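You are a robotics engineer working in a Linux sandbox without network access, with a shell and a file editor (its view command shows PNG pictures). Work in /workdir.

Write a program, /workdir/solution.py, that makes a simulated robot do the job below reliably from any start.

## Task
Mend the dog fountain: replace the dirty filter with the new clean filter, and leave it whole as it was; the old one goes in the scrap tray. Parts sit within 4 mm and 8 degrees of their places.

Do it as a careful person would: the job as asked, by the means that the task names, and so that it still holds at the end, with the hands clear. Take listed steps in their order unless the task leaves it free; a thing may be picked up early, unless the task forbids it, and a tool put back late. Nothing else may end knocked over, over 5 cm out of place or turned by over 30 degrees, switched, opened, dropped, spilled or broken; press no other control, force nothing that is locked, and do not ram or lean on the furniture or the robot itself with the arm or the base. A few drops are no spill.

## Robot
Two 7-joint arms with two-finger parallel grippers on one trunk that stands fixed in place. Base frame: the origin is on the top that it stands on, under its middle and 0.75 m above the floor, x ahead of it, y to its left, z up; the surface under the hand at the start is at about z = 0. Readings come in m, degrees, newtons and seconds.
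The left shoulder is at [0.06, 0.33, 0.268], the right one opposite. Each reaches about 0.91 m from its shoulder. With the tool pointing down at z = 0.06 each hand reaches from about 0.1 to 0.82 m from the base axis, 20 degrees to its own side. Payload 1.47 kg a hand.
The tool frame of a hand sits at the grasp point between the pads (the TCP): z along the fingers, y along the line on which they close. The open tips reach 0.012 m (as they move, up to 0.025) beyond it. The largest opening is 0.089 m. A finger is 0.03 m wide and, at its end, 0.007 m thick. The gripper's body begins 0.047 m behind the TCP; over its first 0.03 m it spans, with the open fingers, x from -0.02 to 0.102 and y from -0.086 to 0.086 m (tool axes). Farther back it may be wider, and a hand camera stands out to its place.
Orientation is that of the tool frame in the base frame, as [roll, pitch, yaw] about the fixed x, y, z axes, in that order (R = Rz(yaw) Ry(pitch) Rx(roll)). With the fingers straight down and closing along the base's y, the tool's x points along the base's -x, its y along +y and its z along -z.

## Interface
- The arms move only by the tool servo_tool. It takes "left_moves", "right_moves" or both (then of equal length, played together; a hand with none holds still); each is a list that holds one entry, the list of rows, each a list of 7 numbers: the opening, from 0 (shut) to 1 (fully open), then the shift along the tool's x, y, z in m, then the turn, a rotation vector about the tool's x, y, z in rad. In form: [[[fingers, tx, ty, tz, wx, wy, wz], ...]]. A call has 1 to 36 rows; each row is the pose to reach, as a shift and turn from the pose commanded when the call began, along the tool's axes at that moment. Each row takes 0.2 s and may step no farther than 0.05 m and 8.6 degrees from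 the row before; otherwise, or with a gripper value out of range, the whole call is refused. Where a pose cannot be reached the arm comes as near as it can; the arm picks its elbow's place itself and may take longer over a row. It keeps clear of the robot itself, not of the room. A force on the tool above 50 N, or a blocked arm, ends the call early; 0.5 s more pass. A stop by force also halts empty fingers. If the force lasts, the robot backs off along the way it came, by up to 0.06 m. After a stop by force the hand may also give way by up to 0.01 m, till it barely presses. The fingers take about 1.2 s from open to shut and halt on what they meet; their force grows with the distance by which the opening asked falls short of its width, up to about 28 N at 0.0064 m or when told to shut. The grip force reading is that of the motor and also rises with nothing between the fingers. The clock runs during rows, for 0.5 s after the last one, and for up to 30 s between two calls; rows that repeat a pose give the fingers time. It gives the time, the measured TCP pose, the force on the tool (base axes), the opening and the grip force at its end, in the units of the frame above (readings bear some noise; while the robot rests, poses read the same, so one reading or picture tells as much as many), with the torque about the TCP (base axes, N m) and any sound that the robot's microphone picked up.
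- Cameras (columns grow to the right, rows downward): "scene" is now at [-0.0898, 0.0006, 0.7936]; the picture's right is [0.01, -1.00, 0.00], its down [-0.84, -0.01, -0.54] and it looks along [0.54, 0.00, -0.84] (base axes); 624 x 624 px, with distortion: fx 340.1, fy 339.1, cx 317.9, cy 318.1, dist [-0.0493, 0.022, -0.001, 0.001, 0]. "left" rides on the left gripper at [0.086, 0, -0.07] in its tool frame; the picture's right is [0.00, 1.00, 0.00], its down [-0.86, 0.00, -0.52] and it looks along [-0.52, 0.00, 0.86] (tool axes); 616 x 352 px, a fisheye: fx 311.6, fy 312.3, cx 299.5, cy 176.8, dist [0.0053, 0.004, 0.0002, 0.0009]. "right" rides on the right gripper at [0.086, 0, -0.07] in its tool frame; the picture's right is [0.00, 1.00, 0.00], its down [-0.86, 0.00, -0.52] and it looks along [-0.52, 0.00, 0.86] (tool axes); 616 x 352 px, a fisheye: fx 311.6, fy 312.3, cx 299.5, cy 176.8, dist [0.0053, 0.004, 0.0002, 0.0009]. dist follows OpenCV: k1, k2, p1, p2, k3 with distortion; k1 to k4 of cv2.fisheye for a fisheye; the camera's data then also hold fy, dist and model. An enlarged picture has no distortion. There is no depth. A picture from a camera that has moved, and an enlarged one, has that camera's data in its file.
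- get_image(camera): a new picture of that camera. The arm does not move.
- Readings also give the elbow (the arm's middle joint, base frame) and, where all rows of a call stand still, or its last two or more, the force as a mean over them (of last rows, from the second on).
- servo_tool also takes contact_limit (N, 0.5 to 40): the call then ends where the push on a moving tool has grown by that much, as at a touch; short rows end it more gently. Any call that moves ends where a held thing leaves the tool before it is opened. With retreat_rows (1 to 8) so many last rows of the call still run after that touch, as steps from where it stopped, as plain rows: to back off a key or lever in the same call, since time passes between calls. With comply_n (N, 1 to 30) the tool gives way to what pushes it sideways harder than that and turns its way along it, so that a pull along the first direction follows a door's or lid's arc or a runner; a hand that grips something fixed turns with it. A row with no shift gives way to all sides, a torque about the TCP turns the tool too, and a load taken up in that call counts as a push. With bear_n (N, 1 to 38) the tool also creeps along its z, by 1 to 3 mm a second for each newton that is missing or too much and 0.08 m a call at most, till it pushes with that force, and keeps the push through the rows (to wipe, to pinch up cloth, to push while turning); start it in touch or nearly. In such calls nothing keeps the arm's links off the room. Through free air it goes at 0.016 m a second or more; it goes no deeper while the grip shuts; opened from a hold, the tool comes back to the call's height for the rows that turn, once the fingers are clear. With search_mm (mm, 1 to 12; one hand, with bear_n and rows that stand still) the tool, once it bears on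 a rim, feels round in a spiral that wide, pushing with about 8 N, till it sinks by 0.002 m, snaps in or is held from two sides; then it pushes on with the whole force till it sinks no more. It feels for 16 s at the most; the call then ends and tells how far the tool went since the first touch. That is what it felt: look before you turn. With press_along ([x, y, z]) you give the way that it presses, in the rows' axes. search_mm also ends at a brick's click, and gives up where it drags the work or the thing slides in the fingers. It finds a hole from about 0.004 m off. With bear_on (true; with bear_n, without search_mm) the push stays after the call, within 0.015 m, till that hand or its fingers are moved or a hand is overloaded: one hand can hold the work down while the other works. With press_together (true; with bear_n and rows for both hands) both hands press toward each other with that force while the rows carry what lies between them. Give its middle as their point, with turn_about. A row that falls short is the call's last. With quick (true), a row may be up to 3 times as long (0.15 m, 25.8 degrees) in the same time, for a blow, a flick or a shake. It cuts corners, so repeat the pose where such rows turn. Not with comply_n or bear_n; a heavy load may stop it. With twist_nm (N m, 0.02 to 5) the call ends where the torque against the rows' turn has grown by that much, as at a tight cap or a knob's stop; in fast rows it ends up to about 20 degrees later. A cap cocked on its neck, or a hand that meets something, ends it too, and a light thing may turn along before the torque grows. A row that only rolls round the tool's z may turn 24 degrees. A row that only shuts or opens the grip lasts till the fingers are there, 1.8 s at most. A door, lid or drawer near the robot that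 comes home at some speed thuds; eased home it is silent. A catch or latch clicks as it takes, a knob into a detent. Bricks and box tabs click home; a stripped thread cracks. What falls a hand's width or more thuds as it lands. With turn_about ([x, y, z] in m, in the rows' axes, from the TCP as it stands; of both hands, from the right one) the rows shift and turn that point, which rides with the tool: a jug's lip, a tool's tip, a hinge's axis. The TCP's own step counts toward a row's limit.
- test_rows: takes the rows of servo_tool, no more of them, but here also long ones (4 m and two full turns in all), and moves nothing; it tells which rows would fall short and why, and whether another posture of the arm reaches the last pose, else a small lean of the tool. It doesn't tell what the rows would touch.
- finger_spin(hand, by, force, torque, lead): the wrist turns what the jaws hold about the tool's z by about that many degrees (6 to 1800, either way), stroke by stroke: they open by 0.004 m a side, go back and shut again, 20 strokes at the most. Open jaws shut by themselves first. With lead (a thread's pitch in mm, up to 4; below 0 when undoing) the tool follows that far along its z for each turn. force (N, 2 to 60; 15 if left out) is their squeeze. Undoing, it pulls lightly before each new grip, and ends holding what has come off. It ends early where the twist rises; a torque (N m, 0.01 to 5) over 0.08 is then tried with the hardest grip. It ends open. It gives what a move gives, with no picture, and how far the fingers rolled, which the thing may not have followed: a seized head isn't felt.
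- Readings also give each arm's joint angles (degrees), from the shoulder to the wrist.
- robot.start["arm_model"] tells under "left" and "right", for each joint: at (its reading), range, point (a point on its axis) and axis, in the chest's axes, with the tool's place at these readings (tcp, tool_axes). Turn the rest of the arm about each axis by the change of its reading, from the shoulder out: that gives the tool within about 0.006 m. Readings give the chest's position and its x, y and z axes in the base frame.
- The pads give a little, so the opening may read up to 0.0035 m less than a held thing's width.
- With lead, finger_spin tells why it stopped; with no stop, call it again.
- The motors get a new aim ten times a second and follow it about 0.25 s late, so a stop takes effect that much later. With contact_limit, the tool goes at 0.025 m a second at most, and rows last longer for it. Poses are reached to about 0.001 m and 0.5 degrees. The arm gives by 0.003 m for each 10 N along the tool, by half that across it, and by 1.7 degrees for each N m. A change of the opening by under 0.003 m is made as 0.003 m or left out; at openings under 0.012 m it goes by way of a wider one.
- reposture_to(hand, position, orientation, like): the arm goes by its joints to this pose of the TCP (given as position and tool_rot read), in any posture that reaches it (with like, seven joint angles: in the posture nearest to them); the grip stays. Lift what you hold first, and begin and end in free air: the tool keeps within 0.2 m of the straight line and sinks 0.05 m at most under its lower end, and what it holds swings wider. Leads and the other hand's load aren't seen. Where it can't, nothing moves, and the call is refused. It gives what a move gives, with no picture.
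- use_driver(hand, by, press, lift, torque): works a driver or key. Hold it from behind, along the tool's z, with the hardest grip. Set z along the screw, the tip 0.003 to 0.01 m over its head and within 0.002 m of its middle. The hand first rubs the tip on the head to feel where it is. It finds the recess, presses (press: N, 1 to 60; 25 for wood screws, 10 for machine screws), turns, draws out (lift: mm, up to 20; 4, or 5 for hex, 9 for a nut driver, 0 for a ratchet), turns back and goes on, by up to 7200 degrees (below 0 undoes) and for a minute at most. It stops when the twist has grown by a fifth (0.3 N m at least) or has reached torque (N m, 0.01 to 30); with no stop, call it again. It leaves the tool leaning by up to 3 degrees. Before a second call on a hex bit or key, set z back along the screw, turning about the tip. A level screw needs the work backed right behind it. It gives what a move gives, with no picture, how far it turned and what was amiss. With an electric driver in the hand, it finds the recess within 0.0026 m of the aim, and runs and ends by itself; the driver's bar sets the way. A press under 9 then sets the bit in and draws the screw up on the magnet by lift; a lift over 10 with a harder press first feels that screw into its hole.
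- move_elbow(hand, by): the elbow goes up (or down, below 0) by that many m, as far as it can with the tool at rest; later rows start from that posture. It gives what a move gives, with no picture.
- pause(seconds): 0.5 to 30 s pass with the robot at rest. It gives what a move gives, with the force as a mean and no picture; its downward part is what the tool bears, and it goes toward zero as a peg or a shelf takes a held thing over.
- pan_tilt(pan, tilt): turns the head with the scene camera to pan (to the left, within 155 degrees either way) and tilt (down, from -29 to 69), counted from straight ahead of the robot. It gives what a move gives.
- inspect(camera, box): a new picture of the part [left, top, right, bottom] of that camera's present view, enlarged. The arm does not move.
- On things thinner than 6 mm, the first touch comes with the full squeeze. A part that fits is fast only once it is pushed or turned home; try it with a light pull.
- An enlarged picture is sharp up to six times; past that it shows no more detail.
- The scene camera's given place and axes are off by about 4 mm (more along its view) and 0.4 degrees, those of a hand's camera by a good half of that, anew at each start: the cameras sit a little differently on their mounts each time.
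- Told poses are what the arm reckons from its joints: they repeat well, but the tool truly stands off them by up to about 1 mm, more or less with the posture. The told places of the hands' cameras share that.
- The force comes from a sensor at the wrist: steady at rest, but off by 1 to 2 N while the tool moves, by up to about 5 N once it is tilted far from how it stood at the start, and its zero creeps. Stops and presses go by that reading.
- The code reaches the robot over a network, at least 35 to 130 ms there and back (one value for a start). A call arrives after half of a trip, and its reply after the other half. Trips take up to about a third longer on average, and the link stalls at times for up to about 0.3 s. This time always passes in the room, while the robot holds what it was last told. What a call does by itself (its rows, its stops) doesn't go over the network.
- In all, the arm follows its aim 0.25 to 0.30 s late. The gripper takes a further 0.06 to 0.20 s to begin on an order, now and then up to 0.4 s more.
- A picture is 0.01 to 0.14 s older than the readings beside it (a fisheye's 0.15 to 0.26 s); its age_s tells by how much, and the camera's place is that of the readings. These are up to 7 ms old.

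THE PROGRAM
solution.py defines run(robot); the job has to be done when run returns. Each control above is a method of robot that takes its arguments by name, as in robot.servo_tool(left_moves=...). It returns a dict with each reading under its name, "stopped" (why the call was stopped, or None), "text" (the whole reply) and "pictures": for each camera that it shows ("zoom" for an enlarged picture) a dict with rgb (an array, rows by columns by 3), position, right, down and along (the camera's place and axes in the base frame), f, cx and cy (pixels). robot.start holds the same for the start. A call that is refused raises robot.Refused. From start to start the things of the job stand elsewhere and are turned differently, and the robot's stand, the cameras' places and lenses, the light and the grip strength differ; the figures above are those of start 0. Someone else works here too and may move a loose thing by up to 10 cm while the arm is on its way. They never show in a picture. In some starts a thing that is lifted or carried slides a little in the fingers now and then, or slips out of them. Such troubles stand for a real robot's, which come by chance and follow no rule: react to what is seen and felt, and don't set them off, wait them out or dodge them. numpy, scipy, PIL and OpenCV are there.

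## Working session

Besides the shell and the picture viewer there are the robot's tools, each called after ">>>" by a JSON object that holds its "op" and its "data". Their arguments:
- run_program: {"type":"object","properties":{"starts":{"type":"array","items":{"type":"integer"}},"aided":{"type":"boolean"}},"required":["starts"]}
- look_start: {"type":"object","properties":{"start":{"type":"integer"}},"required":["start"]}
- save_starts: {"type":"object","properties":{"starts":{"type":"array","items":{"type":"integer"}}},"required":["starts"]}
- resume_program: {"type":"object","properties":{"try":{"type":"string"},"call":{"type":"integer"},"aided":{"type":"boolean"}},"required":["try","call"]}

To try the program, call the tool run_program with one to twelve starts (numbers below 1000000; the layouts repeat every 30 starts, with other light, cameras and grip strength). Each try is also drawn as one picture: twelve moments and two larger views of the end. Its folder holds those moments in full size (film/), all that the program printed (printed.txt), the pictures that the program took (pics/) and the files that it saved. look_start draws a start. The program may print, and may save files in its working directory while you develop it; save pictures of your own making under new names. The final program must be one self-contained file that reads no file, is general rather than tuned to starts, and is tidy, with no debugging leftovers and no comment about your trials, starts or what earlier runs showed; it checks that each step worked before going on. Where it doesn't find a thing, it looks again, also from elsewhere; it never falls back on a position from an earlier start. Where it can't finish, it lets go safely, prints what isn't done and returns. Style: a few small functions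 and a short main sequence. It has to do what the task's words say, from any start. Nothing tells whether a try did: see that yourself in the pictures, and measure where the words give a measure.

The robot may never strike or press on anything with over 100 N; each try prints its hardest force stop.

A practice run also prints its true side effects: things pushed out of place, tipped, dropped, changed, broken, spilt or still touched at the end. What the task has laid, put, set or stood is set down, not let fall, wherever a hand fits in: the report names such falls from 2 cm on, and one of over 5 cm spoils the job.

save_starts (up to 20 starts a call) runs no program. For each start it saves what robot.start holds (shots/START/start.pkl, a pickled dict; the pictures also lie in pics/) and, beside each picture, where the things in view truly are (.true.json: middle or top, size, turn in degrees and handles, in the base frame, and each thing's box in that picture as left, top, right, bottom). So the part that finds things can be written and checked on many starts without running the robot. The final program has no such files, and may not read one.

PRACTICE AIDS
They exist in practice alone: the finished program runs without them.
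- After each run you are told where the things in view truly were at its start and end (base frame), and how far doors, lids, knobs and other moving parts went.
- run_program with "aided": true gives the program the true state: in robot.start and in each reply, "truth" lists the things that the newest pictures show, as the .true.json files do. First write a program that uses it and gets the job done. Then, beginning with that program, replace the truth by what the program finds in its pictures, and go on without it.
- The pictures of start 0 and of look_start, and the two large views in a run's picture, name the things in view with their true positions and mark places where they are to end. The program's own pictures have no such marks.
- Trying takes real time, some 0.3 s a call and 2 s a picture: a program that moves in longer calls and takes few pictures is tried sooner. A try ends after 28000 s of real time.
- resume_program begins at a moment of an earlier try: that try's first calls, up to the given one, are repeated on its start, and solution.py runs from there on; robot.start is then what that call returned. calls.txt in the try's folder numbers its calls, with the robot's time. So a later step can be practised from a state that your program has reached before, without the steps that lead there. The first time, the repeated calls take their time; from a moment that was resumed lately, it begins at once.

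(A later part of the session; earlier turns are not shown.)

```bash
cd /workdir && ls && cat build.sh && cat part1.py
```

```text
aided1.py
aided2.py
build.sh
calib_db.pkl
calib_db.py
debug.py
evalheld.py
evalstart.py
evalvis.py
geo.py
geo2.py
holdcheck.py
lib0.py
lib1.py
main.py
mont.py
ov.py
part1.py
part2.py
part2_old.py
pics
polar.py
runs
shots
show.py
solution.py
start0
tunehead.py
vis.py
z1.py
#!/bin/bash
cd /workdir
cat part1.py part2.py > main.py
if [ "$1" = debug ]; then cat main.py debug.py > solution.py; else cp main.py solution.py; fi
python -c "import solution" && wc -l solution.py
"""Replace the filter of a dog fountain.

The spout, the dish and the strainer come off the fountain's stem and wait on the board, the dirty filter
goes in the scrap tray, and everything goes back on the stem over the clean filter. Every part is found by
fitting a model of its edges to the pictures, and is threaded and pushed home by feel.
"""
from collections import namedtuple
from contextlib import suppress
from dataclasses import dataclass, replace

import cv2
import numpy as np
from scipy import ndimage
from scipy.optimize import least_squares
from scipy.spatial.transform import Rotation as Rot

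MM = 0.001
UP = np.array([0.0, 0.0, 1.0])
LEVEL = np.array([1.0, 1.0, 0.0])

BOARD = 6 * MM          # top of the work board
STEM_TOP = 148 * MM     # the fountain's stem, over which the parts are threaded
TRAVEL = 230 * MM       # a hand at this height clears the whole fountain
FINGER = 25.3 * MM      # from the TCP to the shut fingertips
SPAN = 88.8 * MM        # the fingers' full opening
GIVE = 0.2 * MM         # how far a hand is moved for each newton of unwanted load


class Trouble(Exception):
    """A step did not work."""


# ---------------------------------------------------------------------------------------------- the parts

# Colour tones, as weights of red, green and blue.
LIGHT, GREEN, YELLOW = np.array([[0.33, 0.34, 0.33], [-0.5, 1, -0.5], [0.5, 0.5, -1]])


def round_about(count, phase=0.0):
    """Cosines and sines of count evenly spread directions."""
    angles = (np.arange(count) + phase) * 2 * np.pi / count
    return zip(np.cos(angles), np.sin(angles))


def wall(radius, low, top, tone, count, x=0.0, y=0.0):
    """Edge points of a round wall: x, y, low and top in mm, the outward normal, and the tone that rises inward."""
    return [[x + radius * c, y + radius * s, low, top, c, s, *tone] for c, s in round_about(count, 0.5)]


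def dots(count, orbit, radius, low, top):
    """Edge points of a ring of dark dots."""
    return [edge for c, s in round_about(count) for edge in wall(radius, low, top, -LIGHT, 6, orbit * c, orbit * s)]


def spokes(count, radii, half, top, tone):
    """Edge points on both sides of radial bars."""
    return [[r * c - side * half * s, r * s + side * half * c, top, top, -side * s, side * c, *tone]
            for c, s in round_about(count) for r in radii for side in (-1, 1)]


def square(half, low, top, tone):
    """Edge points of a square wall."""
    return [[half * c - along * s, half * s + along * c, low, top, c, s, *tone]
            for c, s in round_about(4) for along in np.linspace(-0.8, 0.8, 12) * half]


def filter_edges(tone):
    return wall(55.4, 0, 12.5, tone, 72) + wall(6.5, 26, 26, -LIGHT, 24) + spokes(6, (30, 38, 46), 1.7, 12.5, LIGHT)


@dataclass(frozen=True, eq=False)
class Part:
    """What a part looks like and how it is handled; mm, degrees and newtons."""
    name: str
    edges: list
    radius: float
    face: float         # height of its main outline over its foot
    period: float       # the turn after which it looks the same
    seat: float = 6     # height of its foot when it is in its place
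    width: float = 32   # where it is gripped
    grip: float = 0     # height of the fingertips over its foot
    lean: float = 0     # of the hand; a lean lets the stem pass the palm
    top: float = 0      # for a push fit, the height of the face on which it is pressed home


HEAD = Part('spout head', dots(8, 18.1, 1.73, 22.9, 23.3) + wall(24.6, 13.3, 20, YELLOW, 12), 25, 22, 45,
            seat=154.5, width=50, grip=5, top=23)
TUBE = Part('spout tube', wall(12, 0, 30, LIGHT, 40), 12, 30, 0, seat=124, width=24, grip=8, top=40)
DISH = Part('drinking dish', dots(24, 80, 2.6, 4.5, 5), 97, 5, 15, seat=104, grip=6)
STRAINER = Part('hair strainer', wall(59.7, 0, 4, GREEN, 72) + wall(6.5, 20, 20, -LIGHT, 24)
                + spokes(12, (44.5, 55.5), 1, 4, GREEN), 60, 4, 30, seat=82, grip=10, lean=25)
DIRTY = Part('dirty filter', filter_edges(YELLOW), 55, 12.5, 60, seat=56, grip=17.8, lean=25)
CLEAN = Part('clean filter', filter_edges(LIGHT), 55, 12.5, 60, seat=56, grip=17.8, lean=25)
BOWL = Part('bowl', wall(91.9, 97.5, 97.5, LIGHT, 96), 92, 97.5, 0)
TRAY = Part('scrap tray', square(75, 8, 25, -GREEN), 106, 25, 90)

TUBE_LENGTH = (HEAD.seat - TUBE.seat) * MM  # what the tube adds below the head
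TRAY_FLOOR = 4 * MM

# ------------------------------------------------------------------------------------------------- seeing

# foot: the middle of a part's underside; turn: its rotation; match: the share of its edges that a picture bears out.
Pose = namedtuple('Pose', 'foot turn match', defaults=[0.0])
SEEN = 0.45


class View:
    """A picture and the camera that took it, corrected by a shift and a turn."""

    def __init__(self, picture, shift=0.0, turn=Rot.identity()):
        self.lens, self.rgb = picture, picture['rgb'].astype(np.float32)
        self.eye = picture['position'] + shift
        self.axes = turn.apply([picture['right'], picture['down'], picture['along']])

    def pixels(self, points):
        """Where points of the base frame lie in the picture."""
        lens, k = self.lens, self.lens['dist']
        x, y, z = np.moveaxis((points - self.eye) @ self.axes.T, -1, 0)
        off_axis = np.hypot(x, y) + 1e-12
        angle = np.arctan2(off_axis, z)
        if lens['model'] == 'fisheye':
            x, y = np.array([x, y]) * angle * np.polyval([*k[::-1], 1], angle ** 2) / off_axis
        else:
            x, y = np.array([x, y]) * np.tan(np.minimum(angle, 1.1)) / off_axis
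            rr = x * x + y * y
            scale = np.polyval([k[4], k[1], k[0], 1], rr) + 2 * (k[2] * y + k[3] * x)
            x, y = x * scale + k[3] * rr, y * scale + k[2] * rr
        return np.stack([lens['f'] * x + lens['cx'], lens['fy'] * y + lens['cy']], -1)

    def colours(self, pixels):
        """The colours at a 2-d array of pixel places, NaN outside the picture."""
        return cv2.remap(self.rgb, pixels.astype(np.float32), None, cv2.INTER_LINEAR, borderValue=(np.nan,) * 3)


def turned(axis, degrees):
    return Rot.from_euler(axis, degrees, degrees=True)


def yaw_of(turn):
    return turn.as_euler('xyz', degrees=True)[2]


def tilt_of(turn):
    return np.degrees(np.arccos(min(turn.apply(UP)[2], 1.0)))


def apart(place, other):
    """The level distance between places."""
    return np.linalg.norm((place - other) * LEVEL, axis=-1)


def best(poses):
    return max(poses, key=lambda pose: pose.match)


def guesses(view, part, near, span):
    """The three level poses within span of near, and as high, at which the part's main outline matches best."""
    edges = np.array([edge for edge in part.edges if abs(edge[3] - part.face) < 4])
    step = float(np.clip(part.radius / 35, 1, 1.5))
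    size, border = 2 * int(span / MM / step) + 1, int(part.radius / step) + 2
    line = (np.arange(size + 2 * border) - size // 2 - border) * step * MM
    feet = near + np.stack(np.meshgrid(line, line, 0.0, indexing='ij'), -1)[:, :, 0]
    image = cv2.GaussianBlur(view.colours(view.pixels(feet + UP * part.face * MM)), None, 0.9)
    tones, tone_of = np.unique(edges[:, 6:], axis=0, return_inverse=True)
    slopes = np.array([np.gradient(image @ tone) / (image.mean(-1) + 30) for tone in tones], np.float32)
    slopes = np.nan_to_num(slopes / (np.linalg.norm(slopes, axis=1, keepdims=True) + 0.02))
    yaws = np.linspace(-0.5, 0.5, int(np.radians(part.period) * part.radius / step / 2) + 2)[1:] * part.period
    scores = np.zeros((len(yaws), size, size), np.float32)
    for score, yaw in zip(scores, yaws):
        spin = turned('z', yaw).as_matrix()[:2, :2].T
        cells = np.rint(edges[:, :2] @ spin / step).astype(int) + border
        for (i, j), (nx, ny), tone in zip(cells, (edges[:, 4:6] @ spin).tolist(), tone_of.ravel()):
            score -= nx * slopes[tone, 0, i:i + size, j:j + size] + ny * slopes[tone, 1, i:i + size, j:j + size]
    top = scores.max(0)
    peaks = np.argwhere(top == ndimage.maximum_filter(top, 7))
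    peaks = peaks[np.argsort(-top[tuple(peaks.T)])[:3]]
    return [Pose(feet[i + border, j + border], turned('z', yaws[scores[:, i, j].argmax()])) for i, j in peaks]


def edge_offsets(view, pixels, normals, tones, reach):
    """How many pixels along each normal the edge of that tone lies, and how clear it is (0 to 1)."""
    along = np.arange(-reach - 1.5, reach + 1.6, 0.5)
    colours = view.colours(pixels[:, None] + along[:, None] * normals[:, None])
    level = np.einsum('nsc,nc->ns', colours, tones)
    fall = np.nan_to_num((level[:, :-4] - level[:, 4:]) / (colours.mean((1, 2))[:, None] + 30))
    along = along[2:-2]
    at = 1 + np.argmax((np.cbrt(fall) * (1 - 0.3 * (along / reach) ** 2))[:, 1:-1], axis=1)
    before, peak, after = (fall[np.arange(len(at)), at + k] for k in (-1, 0, 1))
    between = np.clip((after - before) / np.maximum(2 * peak - before - after, 1e-6), -2, 2)
    return along[at] + 0.25 * between, np.clip(peak / 0.04 - 0.3, 0, 1)


def refined(view, part, pose, free, reach):
    """One round of fitting a pose to the edges that lie within reach pixels of it."""
    edges = np.array(part.edges)
    axes = np.eye(6)[['xyzXYZ'.index(name) for name in free]]
    eye = pose.turn.inv().apply(view.eye - pose.foot) / MM
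    facing = ((eye[:2] - edges[:, :2]) * edges[:, 4:6]).sum(1) > 0
    points = np.c_[edges[:, :2], np.where(facing, edges[:, 2], edges[:, 3])] * MM

    def changed(change):
        shift, spin = np.split(change @ axes, 2)
        return pose.foot + shift * MM, Rot.from_rotvec(spin, degrees=True) * pose.turn

    def gaps(change):
        foot, turn = changed(change)
        return ((view.pixels(foot + turn.apply(points)) - pixels) * normals).sum(1) - offsets

    pixels = view.pixels(pose.foot + pose.turn.apply(points))
    tangents = view.pixels(pose.foot + pose.turn.apply(points + np.cross(UP, edges[:, 4:7] * LEVEL) * 1e-5)) - pixels
    normals = tangents[:, ::-1] * [-1, 1] / np.linalg.norm(tangents, axis=1, keepdims=True)
    offsets, clear = edge_offsets(view, pixels, normals, edges[:, 6:], reach)
    change = least_squares(lambda change: np.r_[clear * gaps(change), 0.05 * change], np.zeros(len(free)),
                           loss='cauchy', f_scale=reach / 6, max_nfev=12).x
    return Pose(*changed(change), np.mean(clear * (abs(gaps(change)) < 0.9)))


def fitted(view, part, pose, free='xyzZ'):
    """The pose fitted to the part's edges; free names the shifts (x, y, z) and turns (X, Y, Z) that may change."""
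    for reach in (5, 3, 2, 1.5):
        pose = refined(view, part, pose, free, reach)
    return pose


def locate(view, part, near, span, free='xyzZ'):
    """The best pose of a part that stands within span of near."""
    return best(fitted(view, part, guess, free) for guess in guesses(view, part, near, span))


def in_fingers(view, part, pose):
    """The pose of a held part, which may have slid or swung a little from the given one."""
    pivot = pose.foot + pose.turn.apply(UP) * (part.grip + 7) * MM
    swings = [turned('y', angle) for angle in (0, -5, 5, -11, 11)]
    return best(fitted(view, part, Pose(pivot + swing.apply(pose.foot - pivot) - UP * slide * MM, swing * pose.turn),
                       'xyzXYZ') for slide in (0, 3, 7) for swing in swings)
```

```bash
cd /workdir && cat part2.py
```

```text
# ------------------------------------------------------------------------------------------------- moving

def attitude(lean=0.0):
    """Fingers down and closing along y, with the hand's camera on the robot's side and raised by lean."""
    return turned('y', 180 + lean)


class Arm:
    """One arm, with its camera and the part that it holds."""

    def __init__(self, robot, side):
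        self.robot, self.side, self.outward = robot, side, 1 if side == 'left' else -1
        self.opening, self.zero = SPAN, np.zeros(3)
        self.camera = Pose(np.zeros(3), Rot.identity())  # how the camera is off, in the tool frame
        self.part = self.hold = None                     # the held part, and its pose in the tool frame
        self.read(robot.start)

    def read(self, reply):
        self.place, angles, self.force, self.width = (
            np.array(reply[f'{self.side}_{name}']) for name in ('position', 'tool_rot', 'wrist_force', 'width'))
        self.turn = turned('xyz', angles)

    def look(self):
        picture = self.robot.get_image(camera=self.side)['pictures'][self.side]
        return View(picture, self.turn.apply(self.camera.foot), self.turn * self.camera.turn * self.turn.inv())

    def play(self, shift, spin=np.zeros(3), gently=False):
        """Shift and spin the tool, in base axes; a gentle move ends at a touch."""
        whole = self.turn.inv().apply([shift, spin]).ravel()
        steps = max(np.linalg.norm(shift) / (0.004 if gently else 0.025), np.degrees(np.linalg.norm(spin)) / 7)
        count = min(int(steps) + 1, 35)
        rows = [[self.opening / SPAN, *(whole * row / count).tolist()] for row in range(1, count + 1)]
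        options = {'contact_limit': 5} if gently else {}
        try:
            reply = self.robot.servo_tool(**{self.side + '_moves': [rows + rows[-1:] * (count > 1)]}, **options)
        except self.robot.Refused as refusal:
            raise Trouble(f'the {self.side} arm refused a move: {refusal}')
        self.read(reply)
        if self.part and ('left the tool' in reply['text'] or abs(self.width / MM - self.part.width) > 5):
            raise Trouble(f'the {self.part.name} is not in the fingers')

    def go(self, place, turn=None, gently=False):
        """Move through what should be free air, and make up for any miss."""
        turn = self.turn if turn is None else turn
        for careful in (gently, True):
            shift, spin = place - self.place, (turn * self.turn.inv()).as_rotvec()
            if np.linalg.norm(shift) > 0.5 * MM or np.linalg.norm(spin) > np.radians(0.4):
                self.play(shift, spin, careful)
        if np.linalg.norm(place - self.place) > 4 * MM:
            raise Trouble(f'the {self.side} hand cannot get to {np.round(place, 2)}')

    def travel(self, place, turn, height=TRAVEL):
        """Rise clear of everything and cross over to above a place."""
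        if self.place[2] < TRAVEL - 5 * MM:
            self.go(self.place * LEVEL + UP * TRAVEL)
        self.go(place * LEVEL + UP * height, turn)

    def fingers(self, opening):
        self.opening = opening
        self.play(np.zeros(3))

    def tare(self):
        self.zero = self.force

    def slide(self, height, force):
        """Move the tool up or down to a height by feel, giving way to side loads; False if it meets the force."""
        way = np.sign(height - self.place[2])
        for step in range(int(abs(height - self.place[2]) / MM + force) + 10):
            left, load = way * (height - self.place[2]), self.force - self.zero
            if left <= 0 or -way * load[2] >= force:
                break
            if step % 6 == 3 and left > 12 * MM and np.linalg.norm(load) < 3:
                self.play(way * UP * (left - 8 * MM), gently=True)
            else:
                self.play((load - np.clip(load, -0.5, 0.5)) * LEVEL * GIVE + way * UP * MM)
        return left <= 0

    def ease(self):
        """Give way until the hand bears next to nothing."""
        for _ in range(6):
            if np.linalg.norm(self.force - self.zero) > 2.5:
                self.play((self.force - self.zero) * GIVE * [1, 1, 1.6])

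    def holds(self, part, pose):
        back = self.turn.inv()
        self.part, self.hold = part, Pose(back.apply(pose.foot - self.place), back * pose.turn)

    def held(self):
        """The pose of the held part."""
        return Pose(self.place + self.turn.apply(self.hold.foot), self.turn * self.hold.turn)

    def check_hold(self):
        """See how the part now sits in the fingers, which hide too much of the tube for that; gives the view."""
        view = self.look()
        if self.part is not TUBE:
            pose = in_fingers(view, self.part, self.held())
            if pose.match > SEEN:
                self.holds(self.part, pose)
        return view

    def aim(self, foot, turn):
        """The tool's place and rotation that give the held part this pose."""
        tool_turn = turn * self.hold.turn.inv()
        return foot - tool_turn.apply(self.hold.foot), tool_turn

    def slide_foot(self, height, force):
        return self.slide(self.place[2] + height - self.held().foot[2], force)

    def let_go(self):
        """Open the fingers and rise clear."""
        self.ease()
        self.part = None
        self.fingers(min(self.width + 20 * MM, SPAN))
        self.go(self.place + UP * 50 * MM)


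# ------------------------------------------------------------------------------------------------ the job

class Bench:
    """The two arms, and what is known of the things on the board."""

    def __init__(self, robot):
        self.robot, self.left, self.right = robot, Arm(robot, 'left'), Arm(robot, 'right')
        self.axis = np.array([0.36, 0.0, 0.0])  # of the fountain; until that is found, straight ahead
        self.where = {}                         # the last known pose of each thing
        self.home = {}                          # the pose that each part had in the fountain

    def other(self, arm):
        return self.right if arm is self.left else self.left

    def rest(self, arm):
        """Take a hand out of the way, to its own side of the fountain."""
        arm.opening = SPAN
        arm.travel(self.axis + [0.04, 0.3 * arm.outward, 0.0], attitude(25), 0.27)

    # Finding things.

    def survey(self):
        """Find the fountain, the clean filter and the tray, and calibrate the hand cameras."""
        views = [View(picture) for picture in self.robot.start['pictures'].values()]
        for part, height, aside in ((HEAD, HEAD.seat * MM, 0.0), (CLEAN, BOARD, 0.3), (TRAY, BOARD, -0.3)):
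            guess = Pose(self.axis + [0.0, aside, height], Rot.identity(), SEEN)
            self.where[part] = best([guess] + [locate(view, part, guess.foot, 0.25, 'xyZ') for view in views])
        self.rest(self.right)
        self.axis = self.find(self.left, HEAD).foot * LEVEL
        for arm, part in ((self.left, CLEAN), (self.right, TRAY)):
            self.calibrate(arm)
            self.find(arm, part)
            self.rest(arm)
        for part in (TUBE, DISH, STRAINER, DIRTY):
            self.where[part] = Pose(self.axis + UP * part.seat * MM, Rot.identity())

    def calibrate(self, arm):
        """Correct a hand's camera so that the dish is level, at its height, and in one place from two sides."""
        rows, wanted = [], []
        for yaw in (75 * arm.outward, 0):
            arm.travel(self.axis, turned('z', yaw) * attitude(25), 0.25)
            view = arm.look()
            dish = best(locate(view, DISH, self.axis + UP * (DISH.seat + off) * MM, 0.12) for off in range(-10, 11, 5))
            dish = fitted(view, DISH, dish, 'xyzXYZ')
            if dish.match < SEEN:
                raise Trouble('the drinking dish is not to be seen')
            tilt = Rot.from_rotvec(np.cross(dish.turn.apply(UP), UP))
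            rows.append(np.c_[arm.turn.as_matrix(), -np.eye(3)[:, :2]])
            wanted.append(UP * DISH.seat * MM - view.eye - tilt.apply(dish.foot - view.eye))
        found = np.linalg.lstsq(np.vstack(rows), np.hstack(wanted), rcond=None)[0]
        arm.camera = Pose(found[:3], arm.turn.inv() * tilt * arm.turn)
        self.axis = np.r_[found[3:], 0.0]

    def stem(self, view, part):
        """Where the stem is: where the part sat on it, unless the view shows that the fountain has moved."""
        for base in (DISH, BOWL):
            pose = locate(view, base, self.axis + UP * base.seat * MM, 0.12)
            if pose.match > SEEN and abs(pose.foot[2] - base.seat * MM) < 3 * MM:
                self.axis = pose.foot * LEVEL
                break
        known = self.home[part].foot * LEVEL
        return known if apart(known, self.axis) < 2.5 * MM else self.axis

    def in_fountain(self, part):
        return apart(self.where[part].foot, self.axis) < 5 * MM

    def sight(self, view, part, span, places=()):
        """Look for a part within span of some places or its last known one; notes and gives its pose if it shows."""
        last = self.where[part]
        if part is TUBE and self.in_fountain(TUBE):  # white on steel: the dish under it shows better
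            pose = Pose(self.stem(view, HEAD) + UP * TUBE.seat * MM, last.turn, 1.0)
        else:
            pose = best(locate(view, part, place, span) for place in places or [last.foot])
            tilted = fitted(view, part, pose, 'xyzXYZ')
            if part is not TUBE and tilt_of(tilted.turn) > 3 and tilted.match > pose.match + 0.1:
                pose = tilted
        if pose.match < (0.7 if part is TUBE else SEEN):
            return None
        twist = yaw_of(pose.turn) - yaw_of(last.turn)
        twist = part.period * round(twist / part.period) if part.period else twist
        self.where[part] = pose._replace(turn=pose.turn * turned('z', -twist))
        return self.where[part]

    def find(self, arm, part):
        """Look for a part from above its last known place, and then all over the hand's side, at any height."""
        last = self.where[part].foot
        middles = [last] + [self.axis + [0.04, aside * arm.outward, 0.0] for aside in (0.18, 0.0, 0.36)]
        heights = np.arange(BOARD, part.seat * MM + 0.06, 0.008)
        looks = [(last, last[2] + np.array([0, -5, 5]) * MM, 0.12)] + [(middle, heights, 0.2) for middle in middles]
        for middle, heights, span in looks:
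            with suppress(Trouble):
                arm.travel(middle, attitude(25), 0.27)
            if self.sight(arm.look(), part, span, [middle * LEVEL + UP * height for height in heights]):
                return self.where[part]
        raise Trouble(f'the {part.name} is not to be seen')

    def free_spot(self, arm, part):
        """The place on the hand's side of the fountain that is in easy reach and has the most room for a part."""
        far = (210 - max(part.radius, 50)) * MM
        spots = self.axis + np.mgrid[-far:far:0.005, 0.16:0.4:0.005, 0:1].reshape(3, -1).T * [1, arm.outward, 0]
        spots += [0.03, 0.0, BOARD]
        taken = [(pose.foot, thing.radius) for thing, pose in self.where.items() if thing is not part]
        room = np.min([apart(spots, foot) - (radius + part.radius) * MM
                       for foot, radius in taken + [(self.axis, DISH.radius)]], axis=0)
        reach = apart(spots, np.array([0.06, 0.33 * arm.outward, 0.0]))
        unfit = (reach < (0.21 if part.lean else 0.275)) | (apart(spots, self.axis) < 0.2)
        return spots[np.argmax(np.minimum(room, 0.06) - 0.05 * apart(spots, self.axis) - unfit)]

    # Handling parts.

    def grip(self, part):
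        """The tool's place and rotation for gripping a part, such that in the fountain the fingers close along y."""
        pose = self.where[part]
        turn = pose.turn * turned('z', -yaw_of(self.home.get(part, pose).turn)) * attitude(part.lean)
        aside = 4 * MM if part.lean else 0.0
        return pose.foot + pose.turn.apply(UP) * part.grip * MM + turn.apply([aside, 0, -FINGER]), turn

    def steady(self, arm):
        """Hold the fountain down, with shut fingers on the side of the dish."""
        turn = turned('x', -45 * arm.outward) * attitude()
        beside = self.axis + [0.0, 0.2 * arm.outward, 0.15]
        arm.opening = 0.0
        arm.travel(beside, turn)
        arm.go(beside, gently=True)
        arm.go(self.axis + [0.0, 0.088 * arm.outward, 0.14], gently=True)
        arm.tare()
        if arm.slide(0.115, 13):
            raise Trouble('the fountain cannot be held down')

    def take(self, arm, part):
        """Grip a part, watching it all the way down."""
        self.find(arm, part)
        if part.top and self.in_fountain(part):
            self.steady(self.other(arm))
        arm.opening = (part.width + 20) * MM
        place, turn = self.grip(part)
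        arm.travel(place, turn, max(TRAVEL, place[2] + 70 * MM))
        for height, leeway in ((70, 15), (30, 5), (0, 4)):
            before, (place, turn) = self.where[part], self.grip(part)
            arm.go(place + UP * height * MM, turn, gently=True)
            pose = self.sight(arm.look(), part, 0.03)
            if not pose or np.linalg.norm(pose.foot - before.foot) > leeway * MM:
                raise Trouble(f'the {part.name} has moved')
        arm.go(*self.grip(part), gently=True)
        self.home.setdefault(part, pose)
        arm.tare()
        arm.fingers(0.0)
        arm.holds(part, pose)

    def lift(self, arm):
        """Draw the held part off the stem, or up from the board."""
        part = arm.part
        clear = STEM_TOP + 8 * MM + TUBE_LENGTH * (part is HEAD)
        if not arm.slide_foot(min(clear, arm.held().foot[2] + 0.11), 32 if self.other(arm).opening == 0 else 14):
            raise Trouble(f'the {part.name} does not come off')

    def set_down(self, arm, spot):
        """Set the held part down on a level place; the head may have the tube under it."""
        part, turn = arm.part, turned('z', yaw_of(arm.held().turn))
        levels = [spot[2] + TUBE_LENGTH] * (part is HEAD) + [spot[2]]
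        arm.travel(*arm.aim(spot, turn))
        arm.check_hold()
        arm.go(*arm.aim(spot * LEVEL + UP * (levels[0] + 40 * MM), turn), gently=True)
        arm.check_hold()
        arm.go(*arm.aim(spot * LEVEL + UP * (levels[0] + 12 * MM), turn), gently=True)
        arm.tare()
        level = next((level for level in levels if not arm.slide_foot(level - 4 * MM, 4)), None)
        if level is None or arm.held().foot[2] > level + 8 * MM:
            raise Trouble(f'the {part.name} finds no level place')
        self.where[part] = Pose(spot * LEVEL + UP * level, turn)
        arm.let_go()
        return self.sight(arm.look(), part, 0.05) or self.find(arm, part)

    def park(self, arm):
        """Set the held part aside on the board."""
        spot = self.free_spot(arm, arm.part)
        mark = replace(arm.part)
        self.where[mark] = Pose(spot, Rot.identity())  # stays if the spot turns out to be taken
        self.set_down(arm, spot)
        del self.where[mark]

    def scrap(self, arm):
        """Lay the held filter in the middle of the tray."""
        beside = self.where[TRAY].foot - [0.0, 0.16 * arm.outward, 0.0]
        arm.travel(beside, arm.turn, 0.27)
        tray = self.sight(arm.look(), TRAY, 0.12) or self.where[TRAY]
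        pose = self.set_down(arm, tray.foot * LEVEL + UP * (BOARD + TRAY_FLOOR))
        if apart(pose.foot, self.find(arm, TRAY).foot) > 25 * MM or tilt_of(pose.turn) > 5:
            raise Trouble('the dirty filter does not lie in the tray')

    def thread(self, arm):
        """Thread the held part on the stem and lower it to its seat, feeling round if it does not enter."""
        part, turn = arm.part, turned('z', yaw_of(self.home[arm.part].turn))
        mouth, push = STEM_TOP + TUBE_LENGTH * (part is HEAD), 24 if part.top else 6
        arm.travel(*arm.aim(self.axis, turn))
        stem = self.stem(arm.check_hold(), part)
        arm.go(*arm.aim(stem + UP * (mouth + 12 * MM), turn), gently=True)
        for x, y in [(0, 0), *round_about(6)]:
            arm.check_hold()
            arm.go(*arm.aim(stem + [1.8 * MM * x, 1.8 * MM * y, mouth + 3 * MM], turn), gently=True)
            arm.tare()
            if arm.slide_foot(mouth - 4 * MM, 7) and arm.slide_foot((part.seat + 6.5) * MM, push):
                arm.slide_foot((part.seat - 4) * MM, push)
                return stem
            self.lift(arm)
        raise Trouble(f'the {part.name} does not go on the stem')

    def press(self, arm, part, stem):
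        """Press a push fit home with shut fingertips."""
        home = (part.seat + part.top) * MM + FINGER
        arm.fingers(0.0)
        arm.go(stem + UP * (home + 10 * MM), attitude(), gently=True)
        arm.tare()
        arm.slide(home - 5 * MM, 38)
        miss = arm.place[2] - home
        arm.let_go()
        arm.fingers(SPAN)
        if abs(miss) > 3 * MM:
            raise Trouble(f'the {part.name} does not go home')

    def fit(self, arm):
        """Put the held part in its place in the fountain."""
        part = arm.part
        stem = self.thread(arm)
        seat = stem + UP * part.seat * MM
        self.where[part] = Pose(seat, self.home[part].turn)
        arm.let_go()
        if part.top:
            self.press(arm, part, stem)
        pose = self.sight(arm.look(), part, 0.03) or self.find(arm, part)
        if apart(pose.foot, seat) > 3.5 * MM or abs(pose.foot[2] - seat[2]) > 2 * MM or tilt_of(pose.turn) > 4:
            raise Trouble(f'the {part.name} does not sit in its place')

    def free_hand(self, arm):
        """After a mishap, lay aside what the hand holds, or at least lower it until it is borne, and let go."""
        if arm.part:
            self.where[arm.part] = arm.held()
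            with suppress(Trouble):
                self.lift(arm)
                self.park(arm)
        with suppress(Trouble):
            if arm.part:
                arm.slide_foot(-4 * MM, 4)
        with suppress(Trouble):
            arm.let_go()
            self.rest(arm)

    def move(self, arm, part, put):
        """Take a part and put it in its next place, starting over after a mishap."""
        for _ in range(4):
            try:
                self.rest(self.other(arm))
                self.take(arm, part)
                self.lift(arm)
                return put(arm)
            except Trouble as trouble:
                last = trouble
                self.free_hand(arm)
        raise last


def run(robot):
    bench = Bench(robot)
    left, right = bench.left, bench.right
    undone = ['taking the fountain apart', 'scrapping the dirty filter', 'fitting the clean filter',
              'putting the fountain together']
    try:
        bench.survey()
        bench.move(left, HEAD, bench.park)
        tube_stayed = bench.where[HEAD].foot[2] < BOARD + TUBE_LENGTH / 2
        stack = [(left, TUBE)] * int(tube_stayed) + [(right, DISH), (right, STRAINER)]
        for arm, part in stack:
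            bench.move(arm, part, bench.park)
        del undone[0]
        bench.move(right, DIRTY, bench.scrap)
        del undone[0]
        bench.home[CLEAN] = Pose(bench.home[HEAD].foot, bench.home[DIRTY].turn)
        bench.where[CLEAN] = Pose(bench.where[CLEAN].foot, bench.home[DIRTY].turn)
        bench.move(left, CLEAN, bench.fit)
        del undone[0]
        for arm, part in stack[::-1] + [(left, HEAD)]:
            bench.move(arm, part, bench.fit)
    except Trouble as trouble:
        print(f'Stopped because {trouble}. Not done: {", ".join(undone)}.')
    for arm in (left, right):
        with suppress(Trouble):
            bench.rest(arm)
```

```bash
cd /workdir && cat debug.py; ls runs
```

```text
# ---- development only
import pickle, time, traceback
np.set_printoptions(linewidth=200, suppress=True, precision=1)
_LOG, _ST = [], dict(truth={}, t=0, n=0, pic=None)
def _p(*a): print(f"[{_ST['n']} {_ST['t']:.0f}s]", *a)
def _err(part, pose):
    t = _ST['truth'].get('dog fountain' if part is BOWL else part.name)
    if not t or not pose: return ''
    c = pose.foot + pose.turn.apply(UP) * t['size'][2] / 2
    return f"err {(c - t['centre']) * 1000} tt {t['tilt']}"
def _fmt(pose): return 'None' if not pose else f"{pose.foot * 1000} yaw {yaw_of(pose.turn):.0f} tilt {tilt_of(pose.turn):.1f} m {pose.match:.2f}"
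class _Spy:
    def __init__(s, robot): s.r, s.start, s.Refused = robot, robot.start, robot.Refused
    def __getattr__(s, name):
        def call(**kw):
            r = getattr(s.r, name)(**kw); _ST['n'] += 1; _ST['t'] = r.get('time', _ST['t'])
            if name == 'get_image':
                _ST['truth'] = {t['name']: t for t in r.get('truth', [])}
                _LOG.append(dict(tag=f"{_ST['n']}", side=kw['camera'], pic=r['pictures'][kw['camera']], truth=_ST['truth']))
            else:
                h = 'left' if 'left_moves' in kw else 'right'
                notes = [x[:150] for x in r['text'].split('\n') if 'heard' in x or 'reach' in x or 'left the' in x]
                if r['stopped']: notes.append(r['stopped'][:110])
                _TR.write(f"{_ST['n']} {_ST['t']:.1f} {h[0]} {np.array(r[h + '_position']) * 1000} {r[h + '_tool_rot']} F {r[h + '_wrist_force']} w {r[h + '_width']} {'G' if kw.get('contact_limit') else ''} {notes or ''}\n")
                if notes: _p('  !', h[0], np.array(r[h + '_position']) * 1000, notes)
            return r
        return call
def _wrap(cls, name, before=None, after=None):
    f = getattr(cls, name)
    def g(*a, **k):
        if before: before(*a, **k)
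        r = f(*a, **k)
        if after: after(r, *a, **k)
        return r
    setattr(cls, name, g)
_in_fingers, _locate = in_fingers, locate
def in_fingers(view, part, pose):
    r = _in_fingers(view, part, pose)
    _p('  hold', part.name, f"#{len(_LOG) - 1}", 'moved', (r.foot - pose.foot) * 1000, f"{np.degrees((r.turn * pose.turn.inv()).magnitude()):.1f}deg", f"m {r.match:.2f}", _err(part, r)); return r
def locate(view, part, near, span, free='xyzZ'):
    r = _locate(view, part, near, span, free); _ST.setdefault('loc', []).append((part, r)); return r
def _sight(r, s, view, part, span, places=()):
    b = max((p for q, p in _ST['loc']), key=lambda p: p.match); _ST['loc'] = []
    _p('  sight', part.name, f"#{len(_LOG) - 1}", _fmt(r) if r else 'NONE ' + _fmt(b), _err(part, r))
def _stem(r, s, view, part):
    _p('  stem', f"#{len(_LOG) - 1}", r[:2] * 1000, 'axis', s.axis[:2] * 1000, [(q.name[:4], round(p.match, 2), round(p.foot[2] * 1000, 1)) for q, p in _ST['loc']], _ST['truth'].get('dog fountain', {}).get('centre'))
def _clear(*a, **k): _ST['loc'] = []
_wrap(Bench, 'sight', _clear, _sight); _wrap(Bench, 'stem', _clear, _stem)
_wrap(Bench, 'move', lambda s, arm, part, put: _p('MOVE', arm.side, part.name, put.__name__))
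_wrap(Bench, 'calibrate', None, lambda r, s, arm: _p('camera', arm.side, arm.camera.foot * 1000, arm.camera.turn.as_rotvec(degrees=True) * 10, 'axis', s.axis * 1000))
_wrap(Bench, 'free_spot', None, lambda r, s, arm, part: _p('  spot', r * 1000))
_wrap(Arm, 'slide', None, lambda r, s, h, f: _p('  slide', s.side[0], round(h * 1000, 1), f, r, s.place * 1000, 'load', s.force - s.zero, 'foot', s.part and round(s.held().foot[2] * 1000, 1)))
Trouble.__init__ = lambda s, m: (_p('TROUBLE', m), Exception.__init__(s, m))[1]
_run = run
def run(robot):
    global _TR
    import sys
    _TR = open('trace.txt', 'w'); out, sys.stdout = sys.stdout, open('debug.txt', 'w')
    try: _run(_Spy(robot))
    except Exception: traceback.print_exc(file=sys.stdout)
    finally:
        sys.stdout.close(); sys.stdout = out; _TR.close(); pickle.dump(_LOG, open('log.pkl', 'wb'))
        lines = open('debug.txt').read().split('\n')
        print('\n'.join([l[:160] for l in lines if 'TROUBLE' in l or not l.startswith('[')][-12:]), f"end {_ST['n']} calls {_ST['t']:.0f}s")
003_start0
004_start0
005_start0
006_start0
006_start1
006_start2
006_start3
006_start4
006_start5
007_start0
008_start0
009_start0
009_start4
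010_start4
011_start4
012_start1
012_start10
012_start11
012_start14
012_start18
012_start2
012_start3
012_start5
012_start6
012_start7
012_start8
012_start9
013_start11
013_start6
014_start11
014_start18
014_start6
015_start1
015_start6
016_start1
016_start6
017_start6
018_start6
019_start6
```

```bash
cd /workdir && cat runs/016_start6/debug.txt | cut -c1-220 | tail -n 75
```

```text
[388 472s] TROUBLE the clean filter has moved
[399 483s]   sight clean filter #47 [327.1 208.5   7.1] yaw -28 tilt 0.0 m 0.98 err [ 1.1 -0.5  1.1] tt 0
[402 491s]   sight clean filter #48 [327.3 209.9   6. ] yaw -28 tilt 0.0 m 0.89 err [1.3 0.9 0. ] tt 0
[405 495s]   sight clean filter #49 [327.  209.7   6.2] yaw -28 tilt 0.0 m 0.82 err [1.  0.7 0.2] tt 0
[408 499s]   sight clean filter #50 [327.  210.    6.3] yaw -27 tilt 0.0 m 0.84 err [1.  1.  0.3] tt 0
[423 516s]   slide l 158.3 14 True [334.1 210.7 158.6] load [ 0.2  0.1 -0.5] foot 116.6
[428 522s]   hold clean filter #51 moved [-0.7  1.8  0. ] 0.3deg m 0.79 err [0.2 0.9 0.3] tt 0
[428 522s]   stem #51 [335.6   0.6] axis [336.4   1.1] [('drin', np.float64(0.2), np.float64(109.5)), ('bowl', np.float64(0.49), np.float64(6.2))] [0.337, 0.001, 0.077]
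[431 526s]   hold clean filter #52 moved [ 0.5 -0.7  0.4] 0.3deg m 0.77 err [0.8 0.5 0.2] tt 0
[439 533s]   slide l 185.6 7 False [342.4  -1.  190.1] load [-1.7  0.5  7.6] foot 148.5
[451 542s]   slide l 197.6 14 True [342.3  -0.3 198.6] load [-0.3 -0.2  0. ] foot 157.0
[452 542s]   hold clean filter #53 moved [-0.3  0.1 -0.2] 0.2deg m 0.75 err [1.1 0.7 0.7] tt 0
[462 551s]   slide l 185.8 7 True [344.5   0.3 185.2] load [ 0.  -0.2 -0.3] foot 143.4
[474 564s]   slide l 104.3 6 True [344.6  -0.3 103.8] load [ 0.1 -0.1  0.2] foot 62.0
[482 571s]   slide l 93.8 6 False [344.7  -0.2  98.1] load [-0.6  1.7  6.2] foot 56.3
[487 575s]   sight clean filter #54 [338.3   1.9  55.9] yaw -29 tilt 0.0 m 0.74 err [ 1.3  0.9 -0.1] tt 0
[487 575s] MOVE right hair strainer fit
[493 584s]   sight hair strainer #55 [ 511.1 -160.4    6. ] yaw 1 tilt 0.0 m 0.83 err [-2.9 -1.4  0. ] tt 0
[497 593s]   sight hair strainer #56 [ 511.3 -159.3    4.7] yaw 1 tilt 0.0 m 0.71 err [-2.7 -0.3 -1.3] tt 0
[499 596s]   sight hair strainer #57 [ 511.4 -159.3    4.7] yaw 1 tilt 0.0 m 0.67 err [-2.6 -0.3 -1.3] tt 0
[502 600s]   sight hair strainer #58 [ 511.2 -159.4    5. ] yaw 1 tilt 0.0 m 0.63 err [-2.8 -0.4 -1. ] tt 0
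[517 618s]   slide r 150.0 14 True [ 518.3 -158.9  150.4] load [-0.1 -0.1 -0.5] foot 115.4
[522 623s]   hold hair strainer #59 moved [-0.1 -0.3 -0.3] 0.6deg m 0.59 err [-1.5  0.2 -0.9] tt 0
[522 623s]   stem #59 [334.5   0.7] axis [336.4   1.1] [('drin', np.float64(0.34), np.float64(107.6)), ('bowl', np.float64(0.52), np.float64(2.8))] [0.337, 0.001, 0.077]
[525 628s]   hold hair strainer #60 moved [0.1 0.3 0.2] 0.5deg m 0.64 err [-1.1 -0.2 -0.7] tt 0
[535 636s]   slide r 179.2 7 True [340.5   0.3 178.2] load [ 0.4  0.1 -0.1] foot 143.0
[548 649s]   slide r 123.7 6 True [340.7   0.3 123. ] load [ 0.3  0.1 -0.1] foot 87.8
[557 656s]   slide r 113.2 6 False [340.9   0.4 116.5] load [-0.6 -1.7  6. ] foot 81.3
[562 660s]   sight hair strainer #61 [334.   -0.1  81. ] yaw 1 tilt 0.0 m 0.65 err [-2.  -0.1 -1. ] tt 0
[562 660s] MOVE right drinking dish fit
[569 668s]   sight drinking dish #62 [ 303.8 -199.4    5.4] yaw 0 tilt 0.0 m 1.00 err [-2.2 -0.4 -0.6] tt 0
[574 678s]   sight drinking dish #63 [ 304.  -199.2    5.4] yaw 0 tilt 0.0 m 0.90 err [-2.  -0.2 -0.6] tt 0
[577 682s]   sight drinking dish #64 [ 304.  -199.     5.5] yaw 0 tilt 0.0 m 0.79 err [-2.   0.  -0.5] tt 0
[579 685s]   sight drinking dish #65 [ 303.9 -198.7    5.6] yaw 0 tilt 0.0 m 0.75 err [-2.1  0.3 -0.4] tt 0
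[592 701s]   slide r 146.8 14 True [ 304.8 -198.6  147.9] load [-0.2  0.  -1.6] foot 116.7
[597 707s]   hold drinking dish #66 moved [ 0.2 -0.3  0.1] 0.2deg m 0.72 err [-2.  -0.5 -0.2] tt 0
[597 707s]   stem #66 [334.8  -0.5] axis [336.4   1.1] [('drin', np.float64(0.17), np.float64(108.5)), ('bowl', np.float64(0.24), np.float64(0.4))] [0.337, 0.001, 0.077]
[600 711s]   hold drinking dish #67 moved [-0.4  0.2 -0. ] 0.1deg m 0.71 err [-1.5  0.2  0. ] tt 0
[608 718s]   slide r 175.1 7 True [335.6   0.2 174.6] load [0.6 1.3 0.4] foot 143.5
[621 730s]   slide r 141.6 6 True [335.3   0.2 140.8] load [ 0.4  0.8 -0.1] foot 109.7
[630 737s]   slide r 131.1 6 False [335.6   0.8 134.8] load [-1.6 -1.5  7.3] foot 103.7
[636 742s]   sight drinking dish #68 [334.2  -0.3 103.5] yaw 0 tilt 0.0 m 0.84 err [-1.8 -0.3 -0.5] tt 0
[636 742s] MOVE left spout tube fit
[643 751s]   sight spout tube #69 [503.7 255.7   3.7] yaw 0 tilt 0.0 m 1.00 err [ 0.7 -0.3 -2.3] tt 0
[648 762s]   sight spout tube #70 [503.2 256.    6.2] yaw 0 tilt 0.0 m 1.00 err [0.2 0.  0.2] tt 0
[651 765s]   sight spout tube #71 [503.5 256.4   6.2] yaw 0 tilt 0.0 m 0.85 err [0.5 0.4 0.2] tt 0
[654 769s]   sight spout tube #72 [503.6 256.9   5.9] yaw 0 tilt 0.0 m 0.81 err [ 0.6  0.9 -0.1] tt 0
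[670 787s]   slide l 148.7 14 True [503.7 256.5 149.4] load [ 0.1 -0.2 -0.1] foot 116.6
[675 794s]   stem #73 [335.6   0.6] axis [336.1   0.6] [('drin', np.float64(0.83), np.float64(103.7))] [0.337, 0.001, 0.077]
[687 805s]   slide l 176.8 7 True [336.6   0.5 176.3] load [1.2 0.1 0.1] foot 143.5
[701 816s]   slide l 163.3 24 True [336.5   0.8 162.3] load [ 0.2 -0.2 -0.2] foot 129.5
[718 830s]   ! l [337.1   0.8 157.1] ['heard: snap']
[720 832s]   slide l 152.8 24 False [337.1   0.8 157. ] load [-2.4  1.7 25.7] foot 124.2
[764 869s]   slide l 184.3 38 False [336.5  -0.4 188.6] load [-1.6  2.9 38. ] foot None
[774 878s]   stem #75 [335.6   0.6] axis [336.    0.4] [('drin', np.float64(1.0), np.float64(103.7))] [0.337, 0.001, 0.077]
[774 878s]   sight spout tube #75 [335.6   0.6 124. ] yaw 0 tilt 0.0 m 1.00 err [-1.4 -0.4  0. ] tt 0
[774 878s] MOVE left spout head fit
[778 883s]   sight spout head #76 [479.4 160.9   8.1] yaw 0 tilt 0.0 m 1.00 err [1.4 0.9 1.6] tt 0
[782 892s]   sight spout head #77 [477.7 160.9   6.3] yaw -0 tilt 0.0 m 1.00 err [-0.3  0.9 -0.2] tt 0
[785 896s]   sight spout head #78 [478.1 161.2   6.1] yaw -0 tilt 0.0 m 0.98 err [ 0.1  1.2 -0.4] tt 0
[788 900s]   sight spout head #79 [478.1 161.    6.5] yaw 0 tilt 0.0 m 0.90 err [ 0.1  1.  -0. ] tt 0
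[803 918s]   slide l 147.2 14 True [477.7 160.9 148.1] load [0.3 0.1 0.1] foot 117.4
[808 924s]   hold spout head #80 moved [-0.2  0.4 -0.8] 1.2deg m 0.95 err [-0.4  0.4 -0.3] tt 1
[808 924s]   stem #80 [335.6   0.6] axis [336.4   0.8] [('drin', np.float64(0.81), np.float64(103.5))] [0.337, 0.001, 0.077]
[811 927s]   hold spout head #81 moved [-0.   0.2  0.3] 0.2deg m 0.97 err [-0.3  0.8  0. ] tt 1
[821 936s]   slide l 205.7 7 True [335.9  -0.8 204.9] load [-0.1 -0.3  0.2] foot 173.7
[845 955s]   slide l 192.2 24 False [336.2  -0.4 194.5] load [-2.2  2.6 24. ] foot 163.3
[870 976s]   slide l 217.7 14 True [336.1  -0.6 218.8] load [-0.4 -0.3  0.2] foot 187.6
[871 976s]   hold spout head #82 moved [ 0.7 -0.2  0.6] 4.9deg m 0.98 err [-0.4  0.7  0.6] tt 5
[880 984s]   slide l 205.0 7 True [340.1  -0.  204.4] load [0.1 0.  0.1] foot 173.9
[901 1001s]   slide l 191.5 24 True [340.5   0.  190.6] load [-0.2 -0.6 11.8] foot 160.1
[911 1009s]   slide l 181.0 24 False [341.2   0.  188.8] load [-1.6  2.9 25.3] foot 158.3
[948 1042s]   ! l [330.1   0.6 201.8] ['heard: snap', 'stopped in row 1 (left hand): the force on the tool passed its limit at 50 N (the readings are from after the ']
[973 1062s]   slide l 197.8 38 False [330.    0.7 201.5] load [-2.2  1.9 39.1] foot None
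[984 1072s]   sight spout head #83 [336.3   0.7 154.9] yaw -0 tilt 0.0 m 1.00 err [-0.7  0.7  0.4] tt 1
```

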